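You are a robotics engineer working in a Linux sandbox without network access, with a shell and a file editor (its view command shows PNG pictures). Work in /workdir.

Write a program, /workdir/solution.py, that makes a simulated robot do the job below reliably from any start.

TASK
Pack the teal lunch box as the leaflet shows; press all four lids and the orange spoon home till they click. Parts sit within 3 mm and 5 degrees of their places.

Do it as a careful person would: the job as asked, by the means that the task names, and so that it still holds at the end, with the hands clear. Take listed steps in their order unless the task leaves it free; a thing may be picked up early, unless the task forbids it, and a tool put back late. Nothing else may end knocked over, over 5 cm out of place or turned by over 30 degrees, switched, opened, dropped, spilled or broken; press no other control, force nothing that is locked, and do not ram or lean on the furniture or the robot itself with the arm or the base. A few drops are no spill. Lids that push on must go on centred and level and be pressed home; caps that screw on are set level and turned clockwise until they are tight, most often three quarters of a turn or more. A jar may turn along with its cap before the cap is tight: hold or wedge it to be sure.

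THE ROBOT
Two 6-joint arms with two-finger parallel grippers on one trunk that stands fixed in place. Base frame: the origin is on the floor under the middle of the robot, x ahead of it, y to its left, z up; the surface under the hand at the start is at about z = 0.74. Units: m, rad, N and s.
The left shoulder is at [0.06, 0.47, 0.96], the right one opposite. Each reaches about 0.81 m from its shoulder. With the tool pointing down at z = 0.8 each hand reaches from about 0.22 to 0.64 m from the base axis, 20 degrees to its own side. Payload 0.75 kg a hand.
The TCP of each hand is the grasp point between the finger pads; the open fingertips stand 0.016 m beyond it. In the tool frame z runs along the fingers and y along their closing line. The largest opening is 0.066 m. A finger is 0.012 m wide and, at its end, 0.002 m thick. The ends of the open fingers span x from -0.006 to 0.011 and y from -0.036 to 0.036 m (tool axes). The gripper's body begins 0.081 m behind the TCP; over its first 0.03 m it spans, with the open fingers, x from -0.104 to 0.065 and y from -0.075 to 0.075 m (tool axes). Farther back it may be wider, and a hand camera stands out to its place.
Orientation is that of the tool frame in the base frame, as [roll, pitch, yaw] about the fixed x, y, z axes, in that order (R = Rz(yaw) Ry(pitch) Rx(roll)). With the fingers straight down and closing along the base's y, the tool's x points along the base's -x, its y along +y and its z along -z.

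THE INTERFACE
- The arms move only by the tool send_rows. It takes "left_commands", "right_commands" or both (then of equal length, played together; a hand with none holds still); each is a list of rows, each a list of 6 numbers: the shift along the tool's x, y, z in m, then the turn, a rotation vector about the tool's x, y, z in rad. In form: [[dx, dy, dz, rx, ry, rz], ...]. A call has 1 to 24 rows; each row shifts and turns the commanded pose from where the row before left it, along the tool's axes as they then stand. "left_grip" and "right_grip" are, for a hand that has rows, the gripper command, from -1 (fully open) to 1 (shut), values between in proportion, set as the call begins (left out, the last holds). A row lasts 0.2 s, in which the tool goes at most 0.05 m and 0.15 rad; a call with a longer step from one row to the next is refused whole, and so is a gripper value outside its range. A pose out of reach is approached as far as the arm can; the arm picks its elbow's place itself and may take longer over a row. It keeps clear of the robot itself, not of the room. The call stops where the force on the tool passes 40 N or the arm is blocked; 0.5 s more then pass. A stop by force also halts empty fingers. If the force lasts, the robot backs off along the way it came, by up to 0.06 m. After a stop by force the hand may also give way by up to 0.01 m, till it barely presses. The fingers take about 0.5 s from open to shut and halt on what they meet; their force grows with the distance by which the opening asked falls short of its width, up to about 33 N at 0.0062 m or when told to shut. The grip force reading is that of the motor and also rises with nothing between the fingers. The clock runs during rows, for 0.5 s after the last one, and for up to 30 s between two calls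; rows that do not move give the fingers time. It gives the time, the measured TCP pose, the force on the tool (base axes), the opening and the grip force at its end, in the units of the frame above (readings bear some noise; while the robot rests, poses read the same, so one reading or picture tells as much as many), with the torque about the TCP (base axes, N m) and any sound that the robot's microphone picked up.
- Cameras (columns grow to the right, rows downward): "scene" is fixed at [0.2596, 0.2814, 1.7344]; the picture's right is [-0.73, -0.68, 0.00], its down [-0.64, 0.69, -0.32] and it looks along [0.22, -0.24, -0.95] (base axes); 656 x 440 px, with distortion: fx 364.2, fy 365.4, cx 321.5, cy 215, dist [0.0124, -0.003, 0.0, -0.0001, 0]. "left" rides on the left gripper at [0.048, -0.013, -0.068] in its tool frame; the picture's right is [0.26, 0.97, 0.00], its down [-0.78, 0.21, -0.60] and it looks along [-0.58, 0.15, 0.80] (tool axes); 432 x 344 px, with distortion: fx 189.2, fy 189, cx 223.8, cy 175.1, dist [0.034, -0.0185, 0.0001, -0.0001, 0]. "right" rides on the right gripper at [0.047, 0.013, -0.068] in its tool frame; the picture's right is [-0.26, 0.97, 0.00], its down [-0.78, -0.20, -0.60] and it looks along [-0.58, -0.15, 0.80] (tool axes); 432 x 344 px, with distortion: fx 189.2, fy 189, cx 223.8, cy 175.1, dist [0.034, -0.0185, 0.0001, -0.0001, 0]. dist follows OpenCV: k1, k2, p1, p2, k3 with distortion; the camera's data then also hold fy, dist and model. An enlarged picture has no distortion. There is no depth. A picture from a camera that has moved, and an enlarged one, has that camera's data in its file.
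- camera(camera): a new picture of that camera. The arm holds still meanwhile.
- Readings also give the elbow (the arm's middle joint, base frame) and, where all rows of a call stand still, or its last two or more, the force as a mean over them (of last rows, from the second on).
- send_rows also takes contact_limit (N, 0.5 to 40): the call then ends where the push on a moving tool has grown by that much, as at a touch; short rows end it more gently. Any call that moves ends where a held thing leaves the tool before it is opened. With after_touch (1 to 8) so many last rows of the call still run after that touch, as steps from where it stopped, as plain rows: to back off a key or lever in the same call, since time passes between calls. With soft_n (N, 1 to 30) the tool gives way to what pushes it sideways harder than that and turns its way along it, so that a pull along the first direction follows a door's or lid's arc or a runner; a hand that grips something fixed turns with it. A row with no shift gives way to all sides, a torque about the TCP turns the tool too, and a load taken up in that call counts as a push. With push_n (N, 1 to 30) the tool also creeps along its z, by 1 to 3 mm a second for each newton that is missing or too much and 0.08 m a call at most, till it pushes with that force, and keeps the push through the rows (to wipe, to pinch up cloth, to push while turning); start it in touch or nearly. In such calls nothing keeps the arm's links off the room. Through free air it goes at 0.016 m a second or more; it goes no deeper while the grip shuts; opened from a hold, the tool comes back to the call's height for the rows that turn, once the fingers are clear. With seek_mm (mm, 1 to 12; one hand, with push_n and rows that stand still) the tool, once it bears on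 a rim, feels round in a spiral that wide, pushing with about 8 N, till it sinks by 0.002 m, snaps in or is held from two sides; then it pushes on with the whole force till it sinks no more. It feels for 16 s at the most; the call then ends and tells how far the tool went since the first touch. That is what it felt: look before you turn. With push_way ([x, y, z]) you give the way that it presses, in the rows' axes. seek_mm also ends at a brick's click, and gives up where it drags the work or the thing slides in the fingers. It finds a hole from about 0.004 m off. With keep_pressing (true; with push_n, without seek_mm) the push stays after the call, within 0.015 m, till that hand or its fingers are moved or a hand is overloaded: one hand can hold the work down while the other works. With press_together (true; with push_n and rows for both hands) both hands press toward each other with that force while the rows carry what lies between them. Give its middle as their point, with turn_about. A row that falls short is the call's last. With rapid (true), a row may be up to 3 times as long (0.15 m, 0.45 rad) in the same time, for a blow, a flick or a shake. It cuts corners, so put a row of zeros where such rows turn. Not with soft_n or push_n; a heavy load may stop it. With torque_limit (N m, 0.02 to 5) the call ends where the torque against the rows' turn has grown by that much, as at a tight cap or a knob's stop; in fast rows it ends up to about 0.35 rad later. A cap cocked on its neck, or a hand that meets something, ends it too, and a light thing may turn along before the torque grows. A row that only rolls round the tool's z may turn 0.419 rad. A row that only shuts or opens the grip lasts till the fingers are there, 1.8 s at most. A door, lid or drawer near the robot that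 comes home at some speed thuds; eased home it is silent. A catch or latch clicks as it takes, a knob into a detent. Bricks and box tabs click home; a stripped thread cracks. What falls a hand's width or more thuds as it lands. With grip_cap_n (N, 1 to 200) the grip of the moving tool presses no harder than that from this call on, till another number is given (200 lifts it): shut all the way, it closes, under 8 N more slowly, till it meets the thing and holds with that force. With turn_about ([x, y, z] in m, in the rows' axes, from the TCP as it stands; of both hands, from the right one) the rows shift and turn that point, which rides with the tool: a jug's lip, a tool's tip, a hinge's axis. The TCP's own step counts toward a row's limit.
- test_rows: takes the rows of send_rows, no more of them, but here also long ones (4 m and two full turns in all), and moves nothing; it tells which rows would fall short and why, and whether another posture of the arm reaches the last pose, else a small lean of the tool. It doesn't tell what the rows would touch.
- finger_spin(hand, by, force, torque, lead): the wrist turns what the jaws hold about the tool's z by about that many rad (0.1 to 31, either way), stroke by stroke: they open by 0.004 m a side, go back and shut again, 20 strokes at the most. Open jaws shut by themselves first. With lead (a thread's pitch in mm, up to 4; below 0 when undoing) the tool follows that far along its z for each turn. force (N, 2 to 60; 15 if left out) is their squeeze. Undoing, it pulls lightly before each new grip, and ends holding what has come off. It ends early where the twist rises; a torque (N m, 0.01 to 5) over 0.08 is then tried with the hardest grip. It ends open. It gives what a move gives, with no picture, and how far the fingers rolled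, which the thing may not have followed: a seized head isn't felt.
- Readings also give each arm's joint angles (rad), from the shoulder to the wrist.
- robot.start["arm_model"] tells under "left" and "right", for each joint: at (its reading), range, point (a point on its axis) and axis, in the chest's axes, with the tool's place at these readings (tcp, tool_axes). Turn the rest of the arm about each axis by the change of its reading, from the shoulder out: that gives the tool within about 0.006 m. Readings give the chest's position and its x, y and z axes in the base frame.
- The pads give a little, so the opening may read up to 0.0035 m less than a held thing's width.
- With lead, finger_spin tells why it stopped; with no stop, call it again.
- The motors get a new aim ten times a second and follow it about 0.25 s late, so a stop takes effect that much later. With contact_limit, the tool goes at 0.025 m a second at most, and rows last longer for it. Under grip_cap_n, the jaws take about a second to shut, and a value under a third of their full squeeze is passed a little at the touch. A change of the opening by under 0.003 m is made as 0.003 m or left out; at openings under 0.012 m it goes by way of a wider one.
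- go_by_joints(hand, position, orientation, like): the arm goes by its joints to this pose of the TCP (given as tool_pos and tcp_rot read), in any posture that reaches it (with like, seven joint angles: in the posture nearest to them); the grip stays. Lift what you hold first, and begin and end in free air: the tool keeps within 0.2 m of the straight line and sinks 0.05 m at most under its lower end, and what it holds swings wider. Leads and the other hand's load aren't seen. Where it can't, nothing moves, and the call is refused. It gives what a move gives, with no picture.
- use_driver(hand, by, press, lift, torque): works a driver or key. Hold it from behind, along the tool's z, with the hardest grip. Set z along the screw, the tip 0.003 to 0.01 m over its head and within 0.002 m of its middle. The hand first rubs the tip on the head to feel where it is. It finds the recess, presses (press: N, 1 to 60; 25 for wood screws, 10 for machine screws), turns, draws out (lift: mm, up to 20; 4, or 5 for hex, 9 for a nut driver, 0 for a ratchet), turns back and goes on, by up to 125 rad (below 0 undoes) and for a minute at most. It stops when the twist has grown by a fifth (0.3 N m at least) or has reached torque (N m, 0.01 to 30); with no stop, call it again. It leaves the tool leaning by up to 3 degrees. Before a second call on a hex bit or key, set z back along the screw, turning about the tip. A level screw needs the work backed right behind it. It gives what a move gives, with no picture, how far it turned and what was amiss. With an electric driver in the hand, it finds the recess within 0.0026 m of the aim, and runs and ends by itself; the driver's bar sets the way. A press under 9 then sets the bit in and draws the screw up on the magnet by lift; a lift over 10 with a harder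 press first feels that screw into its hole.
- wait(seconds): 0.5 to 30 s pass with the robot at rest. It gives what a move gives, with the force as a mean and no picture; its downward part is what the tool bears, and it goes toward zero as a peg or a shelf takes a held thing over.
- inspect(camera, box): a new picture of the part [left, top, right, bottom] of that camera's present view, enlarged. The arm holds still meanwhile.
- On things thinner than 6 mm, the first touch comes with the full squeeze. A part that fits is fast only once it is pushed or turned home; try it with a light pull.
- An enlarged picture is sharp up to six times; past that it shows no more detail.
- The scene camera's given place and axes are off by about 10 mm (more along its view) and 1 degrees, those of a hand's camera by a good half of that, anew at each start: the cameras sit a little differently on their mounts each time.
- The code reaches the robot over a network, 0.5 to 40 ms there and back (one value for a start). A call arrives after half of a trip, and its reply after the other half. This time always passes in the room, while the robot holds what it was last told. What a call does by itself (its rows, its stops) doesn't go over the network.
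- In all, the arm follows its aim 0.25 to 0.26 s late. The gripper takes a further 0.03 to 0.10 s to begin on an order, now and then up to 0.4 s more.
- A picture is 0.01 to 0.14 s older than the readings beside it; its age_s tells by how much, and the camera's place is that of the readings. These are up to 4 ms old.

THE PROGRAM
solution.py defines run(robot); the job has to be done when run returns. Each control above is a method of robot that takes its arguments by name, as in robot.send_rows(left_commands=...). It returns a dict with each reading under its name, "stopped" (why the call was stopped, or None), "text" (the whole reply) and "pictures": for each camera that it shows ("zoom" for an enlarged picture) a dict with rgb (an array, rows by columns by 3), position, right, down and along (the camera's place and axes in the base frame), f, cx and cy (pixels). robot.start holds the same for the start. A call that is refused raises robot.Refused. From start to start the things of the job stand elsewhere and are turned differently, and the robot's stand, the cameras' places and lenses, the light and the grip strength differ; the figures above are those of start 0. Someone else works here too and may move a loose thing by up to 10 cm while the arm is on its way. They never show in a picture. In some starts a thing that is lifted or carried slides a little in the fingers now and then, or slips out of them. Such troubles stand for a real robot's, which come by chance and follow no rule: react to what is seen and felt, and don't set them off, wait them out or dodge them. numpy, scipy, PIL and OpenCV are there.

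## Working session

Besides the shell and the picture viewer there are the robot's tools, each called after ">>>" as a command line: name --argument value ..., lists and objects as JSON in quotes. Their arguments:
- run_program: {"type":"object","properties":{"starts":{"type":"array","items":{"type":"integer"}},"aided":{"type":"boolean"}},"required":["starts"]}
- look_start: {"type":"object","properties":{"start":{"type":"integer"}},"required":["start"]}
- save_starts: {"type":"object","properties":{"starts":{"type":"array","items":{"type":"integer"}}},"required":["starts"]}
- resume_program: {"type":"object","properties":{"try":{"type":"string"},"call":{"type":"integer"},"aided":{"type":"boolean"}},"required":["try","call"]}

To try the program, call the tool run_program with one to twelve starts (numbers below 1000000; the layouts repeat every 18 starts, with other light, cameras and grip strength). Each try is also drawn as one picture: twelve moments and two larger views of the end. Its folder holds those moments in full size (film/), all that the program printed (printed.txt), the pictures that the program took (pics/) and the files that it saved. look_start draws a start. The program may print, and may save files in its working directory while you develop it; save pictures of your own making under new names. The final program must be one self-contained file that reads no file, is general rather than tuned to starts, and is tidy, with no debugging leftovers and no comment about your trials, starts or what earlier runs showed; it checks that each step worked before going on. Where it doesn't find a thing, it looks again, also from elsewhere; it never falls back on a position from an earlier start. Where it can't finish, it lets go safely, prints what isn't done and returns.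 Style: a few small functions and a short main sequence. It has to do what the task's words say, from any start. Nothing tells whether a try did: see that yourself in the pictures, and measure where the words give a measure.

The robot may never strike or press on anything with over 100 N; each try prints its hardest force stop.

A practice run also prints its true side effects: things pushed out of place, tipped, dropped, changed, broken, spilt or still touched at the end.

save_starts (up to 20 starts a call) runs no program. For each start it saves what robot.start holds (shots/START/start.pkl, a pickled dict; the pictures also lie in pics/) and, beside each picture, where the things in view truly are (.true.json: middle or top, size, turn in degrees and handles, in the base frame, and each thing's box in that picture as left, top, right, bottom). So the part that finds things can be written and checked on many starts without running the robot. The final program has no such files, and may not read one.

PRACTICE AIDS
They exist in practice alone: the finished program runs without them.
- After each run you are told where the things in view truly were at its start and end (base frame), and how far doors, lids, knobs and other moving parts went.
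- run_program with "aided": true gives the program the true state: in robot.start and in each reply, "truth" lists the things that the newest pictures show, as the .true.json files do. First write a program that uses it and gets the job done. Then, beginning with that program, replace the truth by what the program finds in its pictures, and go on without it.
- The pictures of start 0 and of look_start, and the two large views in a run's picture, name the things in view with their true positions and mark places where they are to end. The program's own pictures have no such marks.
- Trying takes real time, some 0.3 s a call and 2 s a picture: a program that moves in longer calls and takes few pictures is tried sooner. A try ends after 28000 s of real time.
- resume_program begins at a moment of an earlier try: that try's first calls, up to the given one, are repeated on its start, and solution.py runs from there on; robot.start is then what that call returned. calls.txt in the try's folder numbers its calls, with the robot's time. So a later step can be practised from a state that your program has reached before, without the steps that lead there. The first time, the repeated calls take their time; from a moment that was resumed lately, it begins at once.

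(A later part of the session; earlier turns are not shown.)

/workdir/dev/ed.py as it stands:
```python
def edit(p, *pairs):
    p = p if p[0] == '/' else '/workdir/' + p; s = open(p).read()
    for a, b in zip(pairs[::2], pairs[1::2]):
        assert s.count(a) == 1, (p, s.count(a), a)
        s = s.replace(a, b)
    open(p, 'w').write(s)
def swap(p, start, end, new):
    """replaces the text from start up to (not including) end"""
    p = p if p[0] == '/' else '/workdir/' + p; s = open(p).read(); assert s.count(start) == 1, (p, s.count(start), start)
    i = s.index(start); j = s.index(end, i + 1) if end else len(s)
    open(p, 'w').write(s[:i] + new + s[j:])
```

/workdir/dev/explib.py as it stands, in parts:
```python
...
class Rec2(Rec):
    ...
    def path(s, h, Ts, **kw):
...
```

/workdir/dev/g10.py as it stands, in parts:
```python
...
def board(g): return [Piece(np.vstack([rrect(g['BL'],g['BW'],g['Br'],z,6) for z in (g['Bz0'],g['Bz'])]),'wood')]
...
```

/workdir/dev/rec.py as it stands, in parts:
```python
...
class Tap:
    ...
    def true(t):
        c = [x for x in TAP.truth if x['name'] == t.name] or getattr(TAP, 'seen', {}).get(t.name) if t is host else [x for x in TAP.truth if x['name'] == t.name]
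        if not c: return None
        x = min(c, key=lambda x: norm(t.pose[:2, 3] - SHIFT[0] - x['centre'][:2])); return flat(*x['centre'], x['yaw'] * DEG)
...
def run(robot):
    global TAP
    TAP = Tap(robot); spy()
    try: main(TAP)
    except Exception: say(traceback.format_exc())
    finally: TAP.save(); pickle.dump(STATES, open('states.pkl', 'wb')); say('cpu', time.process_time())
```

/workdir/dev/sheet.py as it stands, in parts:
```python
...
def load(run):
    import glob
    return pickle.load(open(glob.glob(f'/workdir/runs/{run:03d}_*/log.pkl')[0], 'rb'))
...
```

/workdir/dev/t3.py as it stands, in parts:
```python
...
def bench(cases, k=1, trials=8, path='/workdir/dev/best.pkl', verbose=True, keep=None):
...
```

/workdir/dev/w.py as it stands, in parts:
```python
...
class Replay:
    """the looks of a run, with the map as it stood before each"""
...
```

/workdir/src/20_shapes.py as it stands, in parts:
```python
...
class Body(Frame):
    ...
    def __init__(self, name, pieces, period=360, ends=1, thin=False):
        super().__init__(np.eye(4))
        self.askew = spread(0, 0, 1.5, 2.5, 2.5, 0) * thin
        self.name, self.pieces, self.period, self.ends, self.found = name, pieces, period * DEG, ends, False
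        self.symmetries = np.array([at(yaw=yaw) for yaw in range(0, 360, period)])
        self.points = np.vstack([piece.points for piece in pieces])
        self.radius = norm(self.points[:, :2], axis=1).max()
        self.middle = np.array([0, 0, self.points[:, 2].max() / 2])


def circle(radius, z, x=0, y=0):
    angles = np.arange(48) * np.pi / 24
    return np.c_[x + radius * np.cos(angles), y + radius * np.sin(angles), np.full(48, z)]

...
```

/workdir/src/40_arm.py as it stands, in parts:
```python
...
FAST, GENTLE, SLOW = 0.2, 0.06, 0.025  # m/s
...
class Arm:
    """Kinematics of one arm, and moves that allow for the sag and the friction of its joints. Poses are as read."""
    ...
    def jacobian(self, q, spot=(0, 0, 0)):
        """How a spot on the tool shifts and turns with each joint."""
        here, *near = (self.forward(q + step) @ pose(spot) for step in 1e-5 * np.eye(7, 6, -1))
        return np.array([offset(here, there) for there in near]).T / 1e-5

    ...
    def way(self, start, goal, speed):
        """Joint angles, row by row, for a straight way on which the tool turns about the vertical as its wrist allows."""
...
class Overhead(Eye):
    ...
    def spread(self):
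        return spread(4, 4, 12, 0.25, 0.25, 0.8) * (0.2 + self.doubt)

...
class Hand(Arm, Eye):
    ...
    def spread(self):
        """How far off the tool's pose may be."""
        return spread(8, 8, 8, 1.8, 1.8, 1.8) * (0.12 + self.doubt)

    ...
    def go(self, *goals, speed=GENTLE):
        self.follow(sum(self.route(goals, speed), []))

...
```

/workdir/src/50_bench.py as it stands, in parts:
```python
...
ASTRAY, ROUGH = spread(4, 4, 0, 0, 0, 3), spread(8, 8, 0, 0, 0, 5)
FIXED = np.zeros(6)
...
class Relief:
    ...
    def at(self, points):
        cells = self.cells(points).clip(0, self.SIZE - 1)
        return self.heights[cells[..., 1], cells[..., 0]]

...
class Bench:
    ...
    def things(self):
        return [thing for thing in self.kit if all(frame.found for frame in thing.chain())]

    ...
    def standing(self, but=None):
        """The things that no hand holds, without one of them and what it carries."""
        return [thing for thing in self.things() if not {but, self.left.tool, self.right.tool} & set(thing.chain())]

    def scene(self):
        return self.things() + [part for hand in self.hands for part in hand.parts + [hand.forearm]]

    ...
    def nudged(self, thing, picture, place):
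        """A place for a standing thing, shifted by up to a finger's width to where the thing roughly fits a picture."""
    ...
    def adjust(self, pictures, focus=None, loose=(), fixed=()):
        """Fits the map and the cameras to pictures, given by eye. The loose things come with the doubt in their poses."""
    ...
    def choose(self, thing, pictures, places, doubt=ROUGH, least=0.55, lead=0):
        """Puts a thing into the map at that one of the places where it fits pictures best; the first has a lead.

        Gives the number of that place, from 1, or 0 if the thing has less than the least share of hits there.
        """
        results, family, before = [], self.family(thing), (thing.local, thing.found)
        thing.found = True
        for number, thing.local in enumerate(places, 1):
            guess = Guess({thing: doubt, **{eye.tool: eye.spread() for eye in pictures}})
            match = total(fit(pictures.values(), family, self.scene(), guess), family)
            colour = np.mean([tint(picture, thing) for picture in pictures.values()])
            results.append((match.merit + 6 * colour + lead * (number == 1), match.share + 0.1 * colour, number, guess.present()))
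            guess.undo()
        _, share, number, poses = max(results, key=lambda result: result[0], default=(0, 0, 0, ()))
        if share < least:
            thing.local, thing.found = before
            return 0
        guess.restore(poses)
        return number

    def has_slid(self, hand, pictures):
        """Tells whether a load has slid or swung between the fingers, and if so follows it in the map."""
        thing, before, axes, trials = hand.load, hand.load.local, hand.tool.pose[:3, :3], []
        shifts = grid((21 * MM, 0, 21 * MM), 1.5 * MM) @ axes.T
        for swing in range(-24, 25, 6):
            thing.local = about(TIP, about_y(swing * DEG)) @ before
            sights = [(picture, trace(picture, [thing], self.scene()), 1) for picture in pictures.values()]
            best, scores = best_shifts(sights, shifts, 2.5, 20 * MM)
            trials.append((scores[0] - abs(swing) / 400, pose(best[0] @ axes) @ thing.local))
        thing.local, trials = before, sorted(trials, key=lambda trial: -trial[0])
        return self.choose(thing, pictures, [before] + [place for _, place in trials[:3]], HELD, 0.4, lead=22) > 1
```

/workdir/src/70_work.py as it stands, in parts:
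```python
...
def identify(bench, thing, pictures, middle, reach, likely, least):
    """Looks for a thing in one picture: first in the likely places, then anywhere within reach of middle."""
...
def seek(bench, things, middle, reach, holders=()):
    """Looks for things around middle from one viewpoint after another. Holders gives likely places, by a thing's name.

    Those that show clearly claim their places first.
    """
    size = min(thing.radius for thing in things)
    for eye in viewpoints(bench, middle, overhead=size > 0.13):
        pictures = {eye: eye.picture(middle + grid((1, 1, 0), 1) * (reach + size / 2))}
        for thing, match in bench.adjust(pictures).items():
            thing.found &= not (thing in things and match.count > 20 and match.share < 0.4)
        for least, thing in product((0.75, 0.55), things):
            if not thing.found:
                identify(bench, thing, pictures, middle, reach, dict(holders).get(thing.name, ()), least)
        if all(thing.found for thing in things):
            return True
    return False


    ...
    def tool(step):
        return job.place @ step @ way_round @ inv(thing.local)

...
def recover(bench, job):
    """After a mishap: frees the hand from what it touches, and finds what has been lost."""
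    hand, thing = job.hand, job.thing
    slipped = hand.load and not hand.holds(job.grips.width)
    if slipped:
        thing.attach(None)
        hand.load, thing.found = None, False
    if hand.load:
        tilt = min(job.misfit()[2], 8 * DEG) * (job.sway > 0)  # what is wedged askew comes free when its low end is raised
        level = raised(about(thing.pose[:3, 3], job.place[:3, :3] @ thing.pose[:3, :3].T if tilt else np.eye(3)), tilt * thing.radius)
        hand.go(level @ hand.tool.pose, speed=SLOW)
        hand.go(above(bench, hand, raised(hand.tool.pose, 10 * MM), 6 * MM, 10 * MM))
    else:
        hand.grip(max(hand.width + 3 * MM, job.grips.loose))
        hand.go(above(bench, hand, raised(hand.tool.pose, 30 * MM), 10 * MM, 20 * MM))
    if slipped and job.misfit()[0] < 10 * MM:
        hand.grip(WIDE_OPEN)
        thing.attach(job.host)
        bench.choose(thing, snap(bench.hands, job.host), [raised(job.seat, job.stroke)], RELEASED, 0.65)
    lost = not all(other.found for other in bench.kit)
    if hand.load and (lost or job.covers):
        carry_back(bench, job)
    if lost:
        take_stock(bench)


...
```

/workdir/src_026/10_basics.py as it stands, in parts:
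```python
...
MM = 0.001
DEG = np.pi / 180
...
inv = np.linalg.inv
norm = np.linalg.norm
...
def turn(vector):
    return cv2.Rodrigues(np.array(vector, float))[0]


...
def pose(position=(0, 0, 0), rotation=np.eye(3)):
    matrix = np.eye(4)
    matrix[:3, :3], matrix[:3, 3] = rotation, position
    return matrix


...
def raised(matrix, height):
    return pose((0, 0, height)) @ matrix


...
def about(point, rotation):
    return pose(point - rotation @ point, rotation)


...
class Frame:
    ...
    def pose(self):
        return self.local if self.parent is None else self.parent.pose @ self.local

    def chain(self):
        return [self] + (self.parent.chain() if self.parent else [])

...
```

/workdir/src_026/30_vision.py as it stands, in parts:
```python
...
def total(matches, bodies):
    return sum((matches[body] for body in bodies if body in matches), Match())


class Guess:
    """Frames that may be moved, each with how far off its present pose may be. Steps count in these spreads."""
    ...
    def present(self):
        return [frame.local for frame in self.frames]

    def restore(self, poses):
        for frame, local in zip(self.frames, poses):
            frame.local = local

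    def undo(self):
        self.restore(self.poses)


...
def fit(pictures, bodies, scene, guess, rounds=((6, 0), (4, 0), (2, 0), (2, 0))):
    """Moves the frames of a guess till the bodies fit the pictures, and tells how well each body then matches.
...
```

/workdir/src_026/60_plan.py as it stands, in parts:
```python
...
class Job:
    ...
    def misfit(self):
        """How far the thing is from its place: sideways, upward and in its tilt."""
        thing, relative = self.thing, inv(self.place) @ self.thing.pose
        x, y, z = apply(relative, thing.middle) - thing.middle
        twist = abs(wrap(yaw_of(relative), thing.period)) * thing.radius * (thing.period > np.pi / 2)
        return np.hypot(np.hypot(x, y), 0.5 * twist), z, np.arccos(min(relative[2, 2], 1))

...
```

```bash
cd /workdir && ./show 028_start18 2 12l 14l; ls dev; ls shots | wc -l; ls shots | head -80 | tr '\n' ' '
```

```text
a1.py
a2.py
best.pkl
cams5.pkl
cams5b.pkl
cams5c.pkl
cams8.pkl
data
e1.py
e10.py
e11.py
e12.py
e13.py
e14.py
e15.py
e16.py
e16b.py
e17.py
e2.py
e20.py
e21.py
e3.py
e4.py
e5.py
e6.py
e7.py
e8.py
e9.py
ed.py
explib.py
fingersets.pkl
g1.py
g10.py
g2.py
g3.py
g4.py
g5.py
g6.py
g7.py
g8.py
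g9.py
geo.py
k.py
leaf.py
none.py
old_arm.py
old_basics.py
old_colour.py
old_vision.py
ortho.py
rec.py
rows6.pkl
rs.py
sheet.py
smoke.py
t1.py
t10.py
t11.py
t12.py
t13.py
t14.py
t2.py
t3.py
t5.py
t6.py
t7.py
t8.py
t9.py
t_lead.py
v.py
w.py
18
0 1 10 11 12 13 14 15 16 17 2 3 4 5 6 7 8 9 
```

View /workdir/pics/a.png

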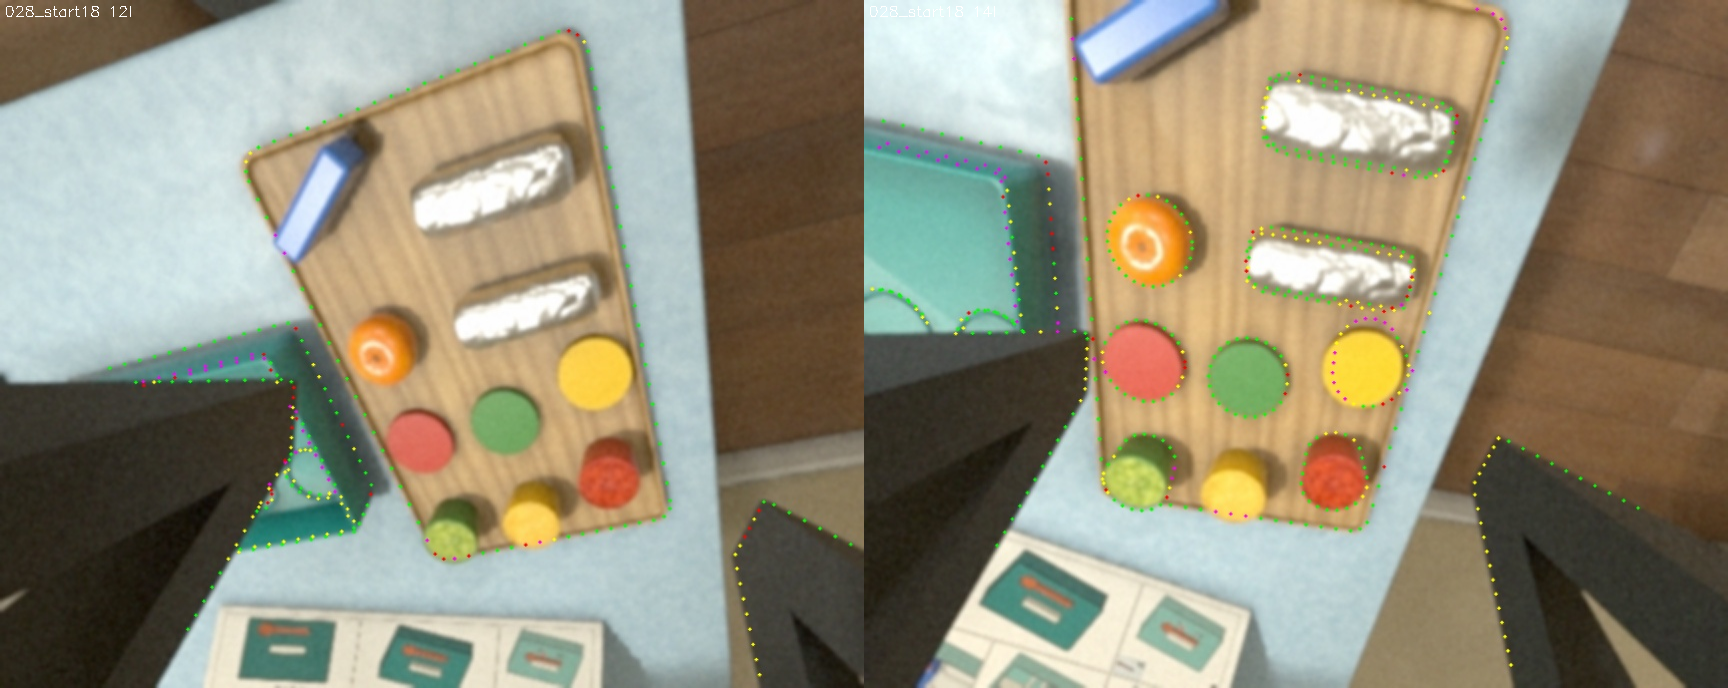

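```bash
cd /workdir && cp -r src src_028 && ./p <<'EOF'
from ed import *
edit('src/50_bench.py', '''        _, share, number, poses = max(results, key=lambda result: result[0], default=(0, 0, 0, ()))
        if share < least:''', '''        _, thing.clarity, number, poses = max(results, key=lambda result: result[0], default=(0, 0, 0, ()))
        if thing.clarity < least:''')
edit('src/20_shapes.py', '''        self.askew = spread(0, 0, 1.5, 2.5, 2.5, 0) * thin
''', '''        self.askew = spread(0, 0, 1.5, 2.5, 2.5, 0) * thin
        self.clarity = 0  # how well it showed when it was last looked for
''')
edit('src/70_work.py', '''    Those that show clearly claim their places first.
''', '''    Some look alike, so all are first only rated, and those that show most clearly then claim their places first.
''', '''        for least, thing in product((0.75, 0.55), things):
            if not thing.found:
                identify(bench, thing, pictures, middle, reach, dict(holders).get(thing.name, ()), least)
''', '''        for least in (np.inf, 0.55)[len(things) == 1:]:
            for thing in sorted(things, key=lambda thing: -thing.clarity):
                if not thing.found:
                    identify(bench, thing, pictures, middle, reach, dict(holders).get(thing.name, ()), least)
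''')
EOF
cat > dev/t15.py <<'EOF'
from w import *
import multiprocessing as mp
def one(run):
    try: R = Replay(run)
    except Exception: return ''
    out = []
    for e in R.S[:14]:
        st = e[-1]
        if e[2] == ['left'] and st['names'][-2:] == ['board', 'surroundings']: break
    else: return ''
    b, jobs, P, _, _ = R.at(e[0]); things = [j.thing for j in jobs if j.hand is b.left]; board = b.trays[0]
    b.adjust(P); middle = board.pose[:3, 3]; rated = {}
    for least in (np.inf, 0.55):
        for t in sorted(things, key=lambda t: -t.clarity):
            if not t.found: identify(b, t, P, middle, 0.18, (), least)
            if least > 1: rated[t] = t.clarity
    T = json.load(open(glob.glob(f'/workdir/shots/{int(run.split("start")[1]) % 18}/pics/*scene.true.json')[0])); T = T if isinstance(T, list) else T.get('things', T)
    tb = next(x for x in T if x['name'] == 'teal lunch box')['centre'][:2]; sh = b.box.pose[:2, 3] - tb
    for t in things:
        d = min(norm(t.pose[:2, 3] - sh - x['centre'][:2]) for x in T if x['name'] == t.name) / MM
        out.append(f'{rated[t]:.2f}>{t.clarity:.2f}' + ('-' if not t.found else '!%d' % d if d > 22 else ' '))
    return run + ' ' + ' '.join(out)
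runs = sorted(os.path.basename(r) for p in sys.argv[1:] for r in glob.glob(f'/workdir/runs/{p}_start*') if os.path.isdir(r))
with mp.Pool(2) as p:
    for l in p.imap(one, runs):
        if l: print(l, flush=True)
EOF
cd dev && time OMP_NUM_THREADS=1 python3 t15.py 028 027 026 025 024 2>&1 | tail -60
```

```text
024_start1 0.00>0.00- 0.00>0.00- 0.00>0.00- 0.00>0.00- 0.00>0.00- 0.00>0.00- 0.51>0.51- 0.51>0.51- 0.23>0.23- 0.00>0.00-
024_start11 0.79>0.79  0.82>0.82  0.79>0.79  0.93>0.93  0.92>0.92  0.93>0.93  0.89>0.86  0.89>0.75  0.82>0.84  0.73>0.73 
024_start7 0.83>0.83  0.86>0.86  0.84>0.88  0.93>0.93  0.91>0.91  0.63>0.90  0.89>0.89  0.89>0.90  0.86>0.84  0.71>0.71 
024_start9 0.81>0.81  0.81>0.81  0.82>0.82  0.94>0.94  0.90>0.90  0.92>0.92  0.81>0.81  0.81>0.80  0.76>0.78  0.73>0.73 
025_start0 0.81>0.85  0.86>0.86  0.82>0.90  0.94>0.94  0.85>0.85  0.71>0.94  0.92>0.92  0.92>0.88  0.58>0.81  0.77>0.77 
025_start10 0.76>0.73  0.83>0.83  0.77>0.77  0.87>0.91  0.86>0.86  0.90>0.90  0.89>0.89  0.89>0.77  0.58>0.68  0.74>0.74 
025_start12 0.80>0.80  0.81>0.77  0.85>0.85  0.94>0.94  0.84>0.84  0.89>0.93  0.82>0.82  0.82>0.76  0.63>0.63  0.77>0.74 
025_start13 0.82>0.82  0.83>0.83  0.78>0.86  0.91>0.91  0.77>0.77  0.98>0.98  0.95>0.95  0.95>0.79  0.80>0.80  0.78>0.78 
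025_start16 0.51>0.54- 0.85>0.85  0.84>0.84  0.86>0.86  0.72>0.72  0.83>0.83  0.87>0.87  0.87>0.81  0.82>0.82  0.71>0.71 
025_start17 0.71>0.79  0.87>0.84  0.82>0.81  0.92>0.92  0.84>0.88  0.93>0.93  0.75>0.72  0.75>0.79  0.71>0.68  0.72>0.68 
025_start2 0.82>0.81  0.83>0.83  0.90>0.90  0.90>0.90  0.79>0.83  0.96>0.96  0.86>0.87  0.86>0.78  0.68>0.66  0.74>0.74 
025_start8 0.75>0.79  0.54>0.58  0.87>0.87  0.93>0.93  0.90>0.90  0.91>0.90  0.76>0.74  0.76>0.69  0.62>0.62  0.73>0.73 
026_start106 0.76>0.80  0.84>0.84  0.90>0.90  0.91>0.91  0.75>0.79  0.90>0.90  1.00>1.00  1.00>0.77  0.82>0.85  0.73>0.76 
026_start107 0.83>0.83  0.85>0.81  0.87>0.87  0.91>0.91  0.85>0.89  0.90>0.90  0.84>0.84  0.84>0.57!25 0.89>0.87  0.73>0.73 
026_start111 0.77>0.74  0.70>0.70  0.86>0.86  0.92>0.92  0.79>0.86  0.93>0.93  0.96>0.96  0.96>0.78  0.76>0.78  0.69>0.73 
026_start112 0.80>0.76  0.81>0.81  0.81>0.81  0.93>0.93  0.90>0.86  0.96>0.96  0.91>0.91  0.91>0.74  0.87>0.87  0.78>0.78 
026_start114 0.61>0.62  0.81>0.81  0.76>0.75  0.94>0.94  0.87>0.83  0.92>0.88  0.83>0.83  0.83>0.75  0.80>0.80  0.68>0.72 
026_start115 0.75>0.79  0.87>0.87  0.79>0.79  0.89>0.89  0.79>0.91  0.88>0.92  0.93>0.93  0.93>0.89  0.84>0.84  0.74>0.74 
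026_start116 0.86>0.86  0.86>0.86  0.87>0.83  0.96>0.96  0.89>0.89  0.91>0.91  0.78>0.78  0.78>0.69  0.80>0.80  0.77>0.77 
026_start117 0.80>0.80  0.82>0.86  0.89>0.89  0.95>0.95  0.86>0.71  0.88>0.88  0.84>0.84  0.84>0.77  0.47>0.47- 0.76>0.75 
026_start119 0.76>0.75  0.67>0.71  0.85>0.81  0.94>0.94  0.83>0.83  0.92>0.92  0.88>0.91  0.88>0.76  0.62>0.62  0.71>0.67 
026_start120 0.80>0.80  0.86>0.86  0.83>0.87  0.92>0.92  0.88>0.88  0.93>0.93  0.81>0.83  0.81>0.81  0.72>0.74  0.77>0.77 
026_start122 0.79>0.79  0.84>0.84  0.86>0.86  0.91>0.91  0.78>0.78  0.94>0.94  0.92>0.92  0.92>0.93  0.89>0.89  0.82>0.82 
026_start123 0.82>0.78  0.87>0.87  0.82>0.82  0.92>0.92  0.85>0.85  0.66>0.92  0.83>0.83  0.83>0.63  0.84>0.84  0.69>0.69 
028_start106 0.61>0.66  0.84>0.84  0.90>0.90  0.91>0.91  0.79>0.73  0.90>0.90  1.02>1.02  1.02>0.75  0.85>0.85  0.73>0.76 
028_start111 0.85>0.81  0.74>0.74  0.86>0.89  0.88>0.88  0.86>0.86  0.93>0.93  0.96>0.96  0.96>0.78  0.80>0.80  0.76>0.73 
028_start119 0.75>0.75  0.67>0.71  0.81>0.81  0.94>0.94  0.83>0.75  0.88>0.88  0.88>0.88  0.88>0.80  0.68>0.68  0.67>0.71 
028_start18 0.79>0.79  0.84>0.80  0.80>0.80  0.93>0.93  0.88>0.88  0.94>0.94  0.94>0.94  0.94>0.85  0.58>0.41- 0.59>0.71 
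028_start20 0.84>0.84  0.85>0.85  0.80>0.80  0.95>0.95  0.91>0.91  0.95>0.95  0.84>0.85  0.84>0.75  0.74>0.74  0.69>0.73 
028_start21 0.76>0.79  0.76>0.76  0.74>0.82  0.82>0.86  0.77>0.76  0.89>0.89  0.87>0.87  0.87>0.88  0.77>0.74  0.72>0.71 
028_start23 0.87>0.87  0.86>0.86  0.91>0.87  0.92>0.92  0.87>0.91  0.88>0.88  0.87>0.90  0.87>0.82  0.83>0.83  0.71>0.71 
028_start28 0.69>0.73  0.85>0.85  0.81>0.85  0.90>0.90  0.82>0.86  0.86>0.86  0.90>0.90  0.90>0.81  0.64>0.84  0.73>0.73 
028_start31 0.82>0.82  0.79>0.87  0.90>0.90  0.95>0.95  0.77>0.81  0.94>0.94  0.97>0.97  0.97>0.83  0.85>0.85  0.80>0.80 
028_start34 0.61>0.58  0.87>0.87  0.87>0.91  0.93>0.93  0.72>0.65  0.96>0.96  0.85>0.85  0.85>0.83  0.88>0.88  0.81>0.80 
028_start37 0.83>0.83  0.72>0.72  0.82>0.86  0.86>0.86  0.95>0.95  0.88>0.87  0.86>0.86  0.86>0.78  0.71>0.76  0.70>0.70 
028_start40 0.76>0.76  0.72>0.76  0.85>0.85  0.92>0.92  0.84>0.84  0.97>0.97  0.89>0.88  0.89>0.75  0.89>0.89  0.80>0.80 
real	0m46.906s
user	1m28.471s
sys	0m2.742s
```

```bash
cd /workdir && ./p <<'EOF'
from ed import *
edit('src/50_bench.py', '''    def has_slid(self''', '''    def tell_apart(self, pair, picture):
        """Lets two things that look alike trade places in the map, if a picture fits better that way."""
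        places, results = [thing.pose for thing in pair], []
        for lead, order in ((4, places), (0, places[::-1])):
            for thing, place in zip(pair, order):
                thing.local = self.nudged(thing, picture, thing.local @ inv(thing.pose) @ place)
            guess = Guess(dict.fromkeys(pair, ASTRAY))
            results.append((total(fit([picture], pair, self.scene(), guess), pair).merit + lead, guess.present()))
        guess.restore(max(results, key=lambda result: result[0])[1])
        return results[0][0], results[1][0]

    def has_slid(self''')
s = open('dev/t15.py').read()
s = s.replace("    return run + ' ' + ' '.join(out)", """    out = []
    for k in range(3):
        pair = things[k], things[k + 3]
        if all(t.found for t in pair):
            r = b.tell_apart(pair, P[b.left]); 
            pair[0].local, pair[1].local = pair[1].local, pair[0].local
            pair[0].local = b.nudged(pair[0], P[b.left], pair[0].local); pair[1].local = b.nudged(pair[1], P[b.left], pair[1].local)
            r2 = b.tell_apart(pair, P[b.left])
            out.append('%3.0f %3.0f | %3.0f %3.0f    ' % (*r, *r2))
    return run + ' ' + ' '.join(out)""")
open('dev/t16.py', 'w').write(s)
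EOF
cd dev && time OMP_NUM_THREADS=1 python3 t16.py 028 026 025 2>&1 | tail -60
```

```text
025_start0  44  12 |  23  40      43  18 |  22  39      46  10 |  12  42    
025_start10  44  10 |  20  40      42   9 |  18  34      42   8 |  14  38    
025_start12  44  14 |  18  40      43   3 |  25  39      42  14 |  22  38    
025_start13  47  13 |  26  42      44  14 |  20  40      46  13 |  10  42    
025_start16  42  10 |  15  36      44  13 |   6  38    
025_start17  42   6 |  16  38      40   6 |  18  38      44  16 |  16  40    
025_start2  44  12 |  25  39      41  13 |  20  38      44  12 |  14  41    
025_start8  46  12 |  23  42      40   8 |  15  33      48  11 |  15  42    
026_start106  42  18 |  24  38      44  10 |  24  38      46  14 |  22  42    
026_start107  44   4 |  15  40      44   2 |  24  40      42   6 |  18  39    
026_start111  43  11 |  16  39      40  10 |  24  36      46  14 |   6  40    
026_start112  43   2 |  10  39      42   8 |  25  39      43  12 |  14  40    
026_start114  36   8 |  22  32      35   2 |  18  37      40  10 |   6  36    
026_start115  42   8 |  22  38      46   8 |  24  42      42  14 |  19  37    
026_start116  50  18 |  25  45      48  14 |  16  44      44  10 |  13  38    
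026_start117  44  14 |  24  40      43   6 |  18  38      44  10 |  10  40    
026_start119  42   8 |  26  38      36  23 |  27  34      40  10 |  10  38    
026_start120  43  14 |  24  39      44   3 |  16  42      44  10 |  13  40    
026_start122  44  14 |  24  39      40   8 |  16  36      43  12 |  14  39    
026_start123  46  12 |  18  42      43  10 |  16  39      42   9 |  14  40    
028_start106  38  16 |  22  34      42  14 |  19  38      46  18 |  14  42    
028_start111  44  12 |  14  42      42  12 |  20  38      45  11 |   4  41    
028_start119  40   6 |  16  36      40   8 |  27  30      40  16 |  20  36    
028_start18  46  11 |  21  39      42  10 |  23  40      44  13 |  18  40    
028_start20  47  14 |  20  43      47  13 |  24  43      45   0 |   6  41    
028_start21  43  20 |  24  39      38  14 |   8  36      42  16 |   3  38    
028_start23  46   8 |  15  42      44  16 |  18  40      43  12 |  14  39    
028_start28  43   6 |  20  39      42   3 |  20  39      42   8 |  13  38    
028_start31  48  17 |  18  44      46  12 |  16  42      48  18 |   8  44    
028_start34  36  12 |  17  30      39   8 |  20  35      49  16 |  10  45    
028_start37  44  14 |  20  40      44  12 |  14  36      42  10 |  20  40    
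028_start40  43   0 |  16  39      40   9 |  18  36      44   8 |   4  40    
real	0m38.170s
user	1m13.504s
sys	0m1.024s
```

```bash
cd /workdir && ./p <<'EOF'
from ed import *
swap('src/50_bench.py', '    def tell_apart(self', '    def has_slid(self', '''    def tell_apart(self, pair, picture):
        """Lets two things that look alike trade places in the map, if a picture fits better that way."""
        before, places, merits = Guess(dict.fromkeys(pair, FIXED)), [thing.pose for thing in pair], []
        for order in (places, places[::-1]):
            for thing, place in zip(pair, order):
                thing.local = self.nudged(thing, picture, thing.local @ inv(thing.pose) @ place)
            merits.append(total(fit([picture], pair, self.scene(), Guess(dict.fromkeys(pair, ASTRAY))), pair).merit)
        if merits[1] < merits[0] + 4:
            before.undo()

''')
edit('src/70_work.py', '''        if all(thing.found for thing in things):
            return True
''', '''        loose = [thing for thing in bench.standing() if bench.box not in thing.chain()]
        for one, other in combinations(loose, 2):
            if one.resembles(other) and {one, other} & set(things):
                bench.tell_apart((one, other), pictures[eye])
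        if all(thing.found for thing in things):
            return True
''')
edit('src/20_shapes.py', '''        self.middle = np.array([0, 0, self.points[:, 2].max() / 2])
''', '''        self.middle = np.array([0, 0, self.points[:, 2].max() / 2])

    def resembles(self, other):
        """Whether both are round and of one colour."""
        return max(self.period, other.period) < 90 * DEG and self.pieces[0].colour == other.pieces[0].colour
''')
edit('src/70_work.py', '''        tilt = min(job.misfit()[2], 8 * DEG) * (job.sway > 0)  # what is wedged askew comes free when its low end is raised
        level = raised(about(thing.pose[:3, 3], job.place[:3, :3] @ thing.pose[:3, :3].T if tilt else np.eye(3)), tilt * thing.radius)
        hand.go(level @ hand.tool.pose, speed=SLOW)
''', '''        tilt = np.cross(thing.pose[:3, 2], (0, 0, 1)).clip(-0.1, 0.1)
        if job.sway and job.misfit()[0] < 10 * MM:  # what is wedged askew comes free when its low end is raised
            hand.go(raised(about(thing.pose[:3, 3], turn(tilt)), norm(tilt) * thing.radius) @ hand.tool.pose, speed=SLOW)
''')
EOF
grep -n "def swap" -A12 dev/ed.py; cat dev/t_lead.py; cat dev/e21.py; ./lg 028_start40 20 140 | cut -c1-200
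```

```text
7:def swap(p, start, end, new):
8-    """replaces the text from start up to (not including) end"""
9-    p = p if p[0] == '/' else '/workdir/' + p; s = open(p).read(); assert s.count(start) == 1, (p, s.count(start), start)
10-    i = s.index(start); j = s.index(end, i + 1) if end else len(s)
11-    open(p, 'w').write(s[:i] + new + s[j:])
from w import *
rows = []
for run in sorted(glob.glob('/workdir/runs/026_*')):
    run = os.path.basename(run); R = Replay(run)
    class F: start = R.L[0][2]
    for side in ('left', 'right'):
        h = Arm(F, side); cmd = h.command
        for i, (nm, kw, r, tag) in enumerate(R.L):
            if side + '_commands' not in kw: continue
            aims = [h.solve(cmd)]
            for row in kw[side + '_commands']: cmd = cmd @ pose(row[:3], turn(row[3:])); aims.append(h.solve(cmd))
            q0 = h.q; h.note(r)
            if r['stopped']: cmd = h.read; continue
            aims = np.array(aims); d = np.diff(aims, axis=0)
            for j in (1, 2):
                nz = d[np.abs(d[:, j]) > 2e-4, j]
                if len(nz) >= 3 and len(aims) > 6 and (np.sign(nz[-3:]) == np.sign(nz[-1])).all() and np.abs(nz[-3:]).max() < 0.03 and abs(nz[-3:].sum()) > 0.012 and abs(h.q[j] - q0[j]) > 0.004:
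                    rows.append((int(run[-3:]), side == 'right', j, np.sign(nz[-1]), aims[-1, j] - h.q[j], norm(h.read[:2, 3] - h.shoulder[:2]), *h.q, h.read[2, 3], abs(r[side + '_force'][2])))
    del R
np.save('/tmp/lead.npy', rows)

def main(R):
    b = Bench(R); out = []
    for h in b.hands:
        q_start = h.q.copy(); aim = h.read
        r = R.go_by_joints(hand=h.side, position=aim[:3, 3].tolist(), orientation=Rotation.from_matrix(aim[:3, :3]).as_euler('xyz').tolist(), like=np.insert(h.solve(aim), 2, 0).tolist())
        h.command = aim; h.note(r); out.append((h.side, -1, q_start, h.solve(aim), h.q.copy()))
        home = h.tool.pose
        for k, (reach, heading, z, lean, yaw) in enumerate(((0.3, 0.7, 0.9, 0, 0), (0.4, 0.7, 0.9, 0, 0.6), (0.5, 0.7, 0.9, 0, -0.6), (0.57, 0.7, 0.9, 0, 0), (0.66, 0.7, 0.9, 40, 0), (0.64, 0.35, 0.9, 43, -1.2), (0.45, 0.1, 0.9, 12, 0), (0.6, 0.9, 0.9, 43, 1.2))):
            a = h.sign * heading
            goal = pose(np.r_[h.shoulder[:2] + reach * np.array([np.cos(a), np.sin(a)]), z], about_z(a + h.sign * yaw) @ about_y(np.pi - lean * DEG))
            h.go(goal, speed=FAST); q = h.solve(h.command)
            s = np.array([1, 1, -1, 1, 1, 1])
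            for sign, n in ((-1, 5), (1, 10), (-1, 10)):
                a0 = h.solve(h.command); a1 = q + sign * s * 0.04
                h.send(list(np.linspace(a0, a1, n + 1)[1:]) + [a1])
                if n == 10: out.append((h.side, k, sign * s, h.solve(h.command), h.q.copy()))
        h.go(h.view(b.box.pose[:3, 3] + (0, 0, 0.12), 0.39, 29), speed=FAST)
    pickle.dump(out, open('leads.pkl', 'wb'))
20 look r [8.5 -6.8 -1 2.1 2.4 4.6] tealunbox:.83/62
20 look r [0 -0.1 -0.1 0 0.1 0.1] tealunbox:.82/62
20 look r [0 -0.1 0.1 -0.1 0.1 0] tealunbox:.83/62
22 look r [-0.7 0.5 -0.7 0.3 0.7 -0.2] tealunbox:.86/76
22 seek -> True cpu 4.9
23 look l [0 -0.8 -1.8 0.1 0.2 0.1] tealunbox:.91/179
24 look r [0.1 0.5 0.7 -0.2 -0.2 0] tealunbox:.83/153
24 choose_stand -> (array([486.4, 137.3]), -34, ('left', '[-35 -77.5 48] [0 0 0]', array([318.4, 113.3]), -82)) cpu 1.9
26 look r [5.8 -6.8 -0.1 0 -0.1 2.3] tealunbox:.89/177
29 look l [-2.3 -4.2 1.2 -0.7 -0.1 1.8] tealunbox:.55/61
32 look l [-1 1.3 -0.3 -0.3 -0.2 -0.5] tealunbox:.57/59
34 lower True [1.7 -1.2 0.1 -0.1 -1 -0.7]
35 grip l 0 -> 2.6 32.6
42 find_again teal lunch box
45 look s [0.3 0.1 -2.2 0 0 -0.1]
45 look s [0.2 0.1 -3.8 0 0 0] tealunbox:.79/97
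45 seek -> True cpu 4.6
45 fetch long divider
45 choose_grip -> ('[65 0 31.9] [-24 0 180]', '[-24 0 180]') cpu 0.1
48 look r [0 -1.5 7.2 2.2 -0.4 1] tealunbox:.81/23 londiv:.90/38
53 look r [0.1 -0.3 -1.9 0 0.2 0.1] tealunbox:.58/21 londiv:.90/37
55 lower True [-0.4 0.3 0 0 1 -0.2]
56 grip r 0 -> 1.8 32.6
57 deliver long divider
57 choose_seat -> (0, np.float64(0)) cpu 0
60 look l [-5.8 -8.9 5.9 -0.4 -0.1 1] r [-0.9 1.9 -4 0.2 1.2 -0.7] tealunbox:.73/168 londiv:.87/110
60  in box [0.6 6.3 88.7 -1.3 1.5 -0.1] tilt [2] map-true [-0.5 0 -0.2]
60 choose_seat -> (0, np.float64(0)) cpu 0
68 look l [0 -0.1 0 0.1 -0.1 0] r [-0.1 -0.1 -0.5 0.1 0.1 0] tealunbox:.74/222 londiv:.83/128
68  in box [4.9 13.7 65.4 -0.3 -2.3 -0.5] tilt [2] map-true [0.3 0.2 0.5]
76 look l [0 -0.1 0.1 0 0 0] r [0.1 0.2 -0.2 -0.1 0 0] tealunbox:.74/224 londiv:.85/127
76  in box [1.2 14.5 65 0.3 -1.9 -0.5] tilt [2] map-true [0.7 0.2 0.1]
83 look l [0 0 0 0 0 0] r [0 0 -0.1 0 -0.1 0] tealunbox:.70/223 londiv:.86/125
83  in box [1.6 12.3 66.7 0.1 -1.5 -0.4] tilt [1] map-true [0.6 0.2 -0.2]
85 lower True [1.9 -1.7 -0.3 -0.1 0.1 -0.5]
86 wriggle [1.4 -1 0.5 -0.5 0.4 -0.4]
92 lower True [0.2 -0.9 1 -0.4 0 -0.1]
94 look l [0 -0.1 0 0 0 0] r [-0.1 -0.2 0.2 0 -0.5 -0.1] tealunbox:.64/215 londiv:.94/76
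94  in box [1.2 13.3 4.2 0.7 -0.5 -0.4] tilt [0] map-true [0.6 1 0.3]
101 look l [-0.2 -0.1 -0.3 0 -0.1 0] r [-0.7 -0.8 0.8 -0.2 0.4 0.5] tealunbox:.76/279 londiv:.90/97
101 END long divider [1.4 0 0] done true [0.4 10 -2] yaw 1 tilt [0] map-true [0.8 1 0.4]
101 choose_stand -> (array([325.4, 119.4]), -82, None) cpu 1.4
101 fetch short divider
101 choose_grip -> ('[0 0 33.3] [-43 0 0]', '[-43 0 0]') cpu 0.1
104 look r [5.5 -5 2 0.1 -0.7 -0.4] shodiv:.81/22 shodiv:.79/25
112 look r [0.1 0.4 -1.9 -0.1 -0.1 -0.3] tealunbox:.59/12 shodiv:.88/30 shodiv:.79/24
118 lower True [-0.4 1.4 1.1 0.1 -0.1 0]
119 grip r 0 -> 1.8 32.9
120 deliver short divider
120 choose_seat -> (0, np.float64(3)) cpu 0
123 look l [0.2 0.1 0.1 0 0 0] r [0.5 -1.5 -3.5 -4.4 1.8 -0.4] tealunbox:.76/205 shodiv:.88/93 shodiv:.08/35
123  in box [11.9 -39.8 87.2 -5.4 -2.2 90.2] tilt [0, 5] map-true [-0.7 -0.1 1.2]
123 choose_seat -> (0, np.float64(6.3)) cpu 0
131 look l [-0.1 0 0.1 0 0 0] r [0.5 -0.6 -0.2 -0.1 -0.4 -0.1] tealunbox:.80/173 shodiv:.84/93 shodiv:.09/28
131  in box [6.8 -29 63.5 0.8 -0.5 89.8] tilt [0, 1] map-true [-0.1 -0.1 1.6]
139 look l [-0.1 0.1 0.1 0 0 0] r [0.2 -0.1 -0.1 0 0 0] tealunbox:.78/172 shodiv:.88/93 shodiv:.17/26
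139  in box [6.1 -31 60.3 0.5 0.2 89.7] tilt [0, 1] map-true [-0.4 0.2 1.4]
```

```bash
cd /workdir && grep -h "'stopped'" runs/02[5-8]_*/log.txt | cut -c1-260 | sed 's/^\[[0-9 ]*\]//' | head -30; grep -c "'stopped'" runs/02[5-8]_*/log.txt | grep -v ":0"; ./p <<'EOF'
from w import *
np.set_printoptions(precision=1, suppress=True, linewidth=200)
X = []
for f in sorted(glob.glob('/workdir/runs/029_*/leads.pkl')):
    R = pickle.load(open(f.replace('leads', 'log'), 'rb'))
    class F: start = R[0][2]
    out = pickle.load(open(f, 'rb')); arms = {s: Arm(F, s) for s in ('left', 'right')}
    rows = [o for o in out if o[1] >= 0]
    for a, b in zip(rows[::2], rows[1::2]):
        h = arms[a[0]]; la, lb = a[3] - a[4], b[3] - b[4]; q = (a[4] + b[4]) / 2
        X.append((h.jacobian(q, (-0.01, 0, -0.1))[2], (la + lb) / 2, (la - lb) / 2 * a[2], q))
J, C, H, Q = (np.array(x) for x in zip(*X))
print(len(J))
for j in range(6):
    k = (J[:, j] @ C[:, j]) / (J[:, j] @ J[:, j] + 1e-12); A = np.c_[J[:, j], np.ones(len(J))]; kk = np.linalg.lstsq(A, C[:, j], rcond=None)[0]
    B = np.c_[np.abs(C[:, j]), np.ones(len(J))]; hh = np.linalg.lstsq(B, H[:, j], rcond=None)[0]
    print(j, 'k', round(k, 4), 'res', (C[:, j] - k * J[:, j]).std() * 1e3, 'k,c', kk * 1e3, (C[:, j] - A @ kk).std() * 1e3, 'half', hh * (1, 1e3), H[:, j].mean() * 1e3, H[:, j].std() * 1e3, (H[:, j] - B @ hh).std() * 1e3, 'J', J[:, j].min(), J[:, j].max())
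EOF
```

```text
    !! {'stopped': 'stopped in row 4 (right hand): the held thing left the tool; the commanded pose is now the measured one', 'stopped in row 4 (right hand)': 'the held thing left the tool; the commanded pose is now the measured one'} []
    !! {'stopped': 'stopped in row 7 (left hand): the held thing left the tool; the commanded pose is now the measured one', 'stopped in row 7 (left hand)': 'the held thing left the tool; the commanded pose is now the measured one'} []
    !! {'stopped': 'stopped in row 18 (left hand): the held thing left the tool; the commanded pose is now the measured one', 'stopped in row 18 (left hand)': 'the held thing left the tool; the commanded pose is now the measured one'} []
    !! {'stopped': 'stopped in row 10 (left hand): the held thing left the tool; the commanded pose is now the measured one', 'stopped in row 10 (left hand)': 'the held thing left the tool; the commanded pose is now the measured one'} []
 synced cmd-read [-0.28 -0.11  3.4   0.18 -0.23  0.  ] aim-q [ 0.12 -6.28 -2.    0.12  3.26  0.04] q [ 0.65  0.34  1.39 -0.01  1.45  0.64] {'stopped': None, 'time': 2.7}
 far cmd-read [350.02   0.54   5.87   0.82  -1.37  -0.02] aim-q [-192.49  133.4   -35.98   -1.63 -127.88 -190.93] q [ 0.51  1.    0.23 -0.01  1.95  0.5 ] {'stopped': None, 'time': 9.2, 'right hand out of reach, approached as far as the arm can': 'row 4 
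 synced cmd-read [ 0.95  0.56  9.88  0.66 -1.2  -0.  ] aim-q [  0.09 -17.    -1.65  -0.09  -5.28   0.17] q [ 0.51  1.02  0.23 -0.01  1.96  0.5 ] {'stopped': None, 'time': 10.1}
 tilt cmd-read [ 2.86 -0.16  8.67 -0.2  72.5  -1.94] aim-q [ -55.44  661.21 -567.69 1855.09  413.48 1500.54] q [0.51 0.8  0.76 0.37 2.19 0.63] {'stopped': None, 'time': 16.3, 'right hand out of reach, approached as far as the arm can': 'row 6 (row 6:
 synced cmd-read [ 0.01 -0.03  3.87  0.3  -0.41 -0.04] aim-q [-0.45 -8.49 -0.32  1.09 -0.09  0.22] q [0.51 0.81 0.76 0.37 2.19 0.63] {'stopped': None, 'time': 17.1}
 tilt cmd-read [-1.69  2.68  3.57  0.12 -1.1   0.46] aim-q [  8.37  -0.39   1.64 -15.04  14.94  10.59] q [ 1.02  0.19  2.22 -1.85  1.06  2.42] {'stopped': None, 'time': 24.3}
 synced cmd-read [ 0.15  0.43  2.93  0.26 -0.14  0.02] aim-q [ 0.18 -6.28 -2.44  1.99 -1.25 -3.83] q [ 1.02  0.19  2.23 -1.85  1.06  2.42] {'stopped': None, 'time': 25.0}
    !! {'stopped': 'stopped in row 7 (left hand): the held thing left the tool; the commanded pose is now the measured one', 'stopped in row 7 (left hand)': 'the held thing left the tool; the commanded pose is now the measured one'} []
    !! {'stopped': 'stopped in row 17 (right hand): the held thing left the tool; the commanded pose is now the measured one', 'stopped in row 17 (right hand)': 'the held thing left the tool; the commanded pose is now the measured one'} []
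runs/025_start0/log.txt:1
runs/025_start8/log.txt:1
runs/026_start119/log.txt:1
runs/026_start120/log.txt:1
runs/027_start0/log.txt:7
runs/028_start106/log.txt:1
runs/028_start34/log.txt:1
128
0 k 0.0 res 1.3249113658547507 k,c [0.  0.1] 1.3249113658547509 half [0.2 4.2] 4.372536788290679 1.2960964150659917 1.2896296081444163 J 0.0 0.0
1 k 0.0458 res 8.274779746199275 k,c [51.8  3.2] 8.251022472631686 half [0.2 9.9] 13.93943410499051 5.727044599708092 5.551116495087055 J -0.6108473218580102 -0.30427862596216215
2 k 0.015 res 9.823018049765041 k,c [-13.   -8.4] 9.794469679962301 half [0.2 7.7] 9.4025153452145 6.915887380923267 6.760637113312652 J -0.35480006770338685 -0.2520785006288051
3 k 0.095 res 2.0206759209556386 k,c [95.   0.1] 2.0206759209533978 half [0.  3.1] 3.2308911989981093 1.7991500257684867 1.7946424255454974 J -0.07465360872815907 0.0727788992960221
4 k 0.1068 res 4.548252482273296 k,c [56.4 -2.3] 4.409086830560619 half [-0.   3.4] 3.2414426828338883 3.777855531411677 3.7759156076746283 J -0.07058905492351997 0.005144572357007604
5 k 6.6498 res 3.9912033398100113 k,c [8215.8    1.3] 3.980880377627353 half [-0.2  3.3] 2.6690356124644468 3.67727457160512 3.63649981864016 J -0.0003827514083454275 0.0004065626280080891
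```

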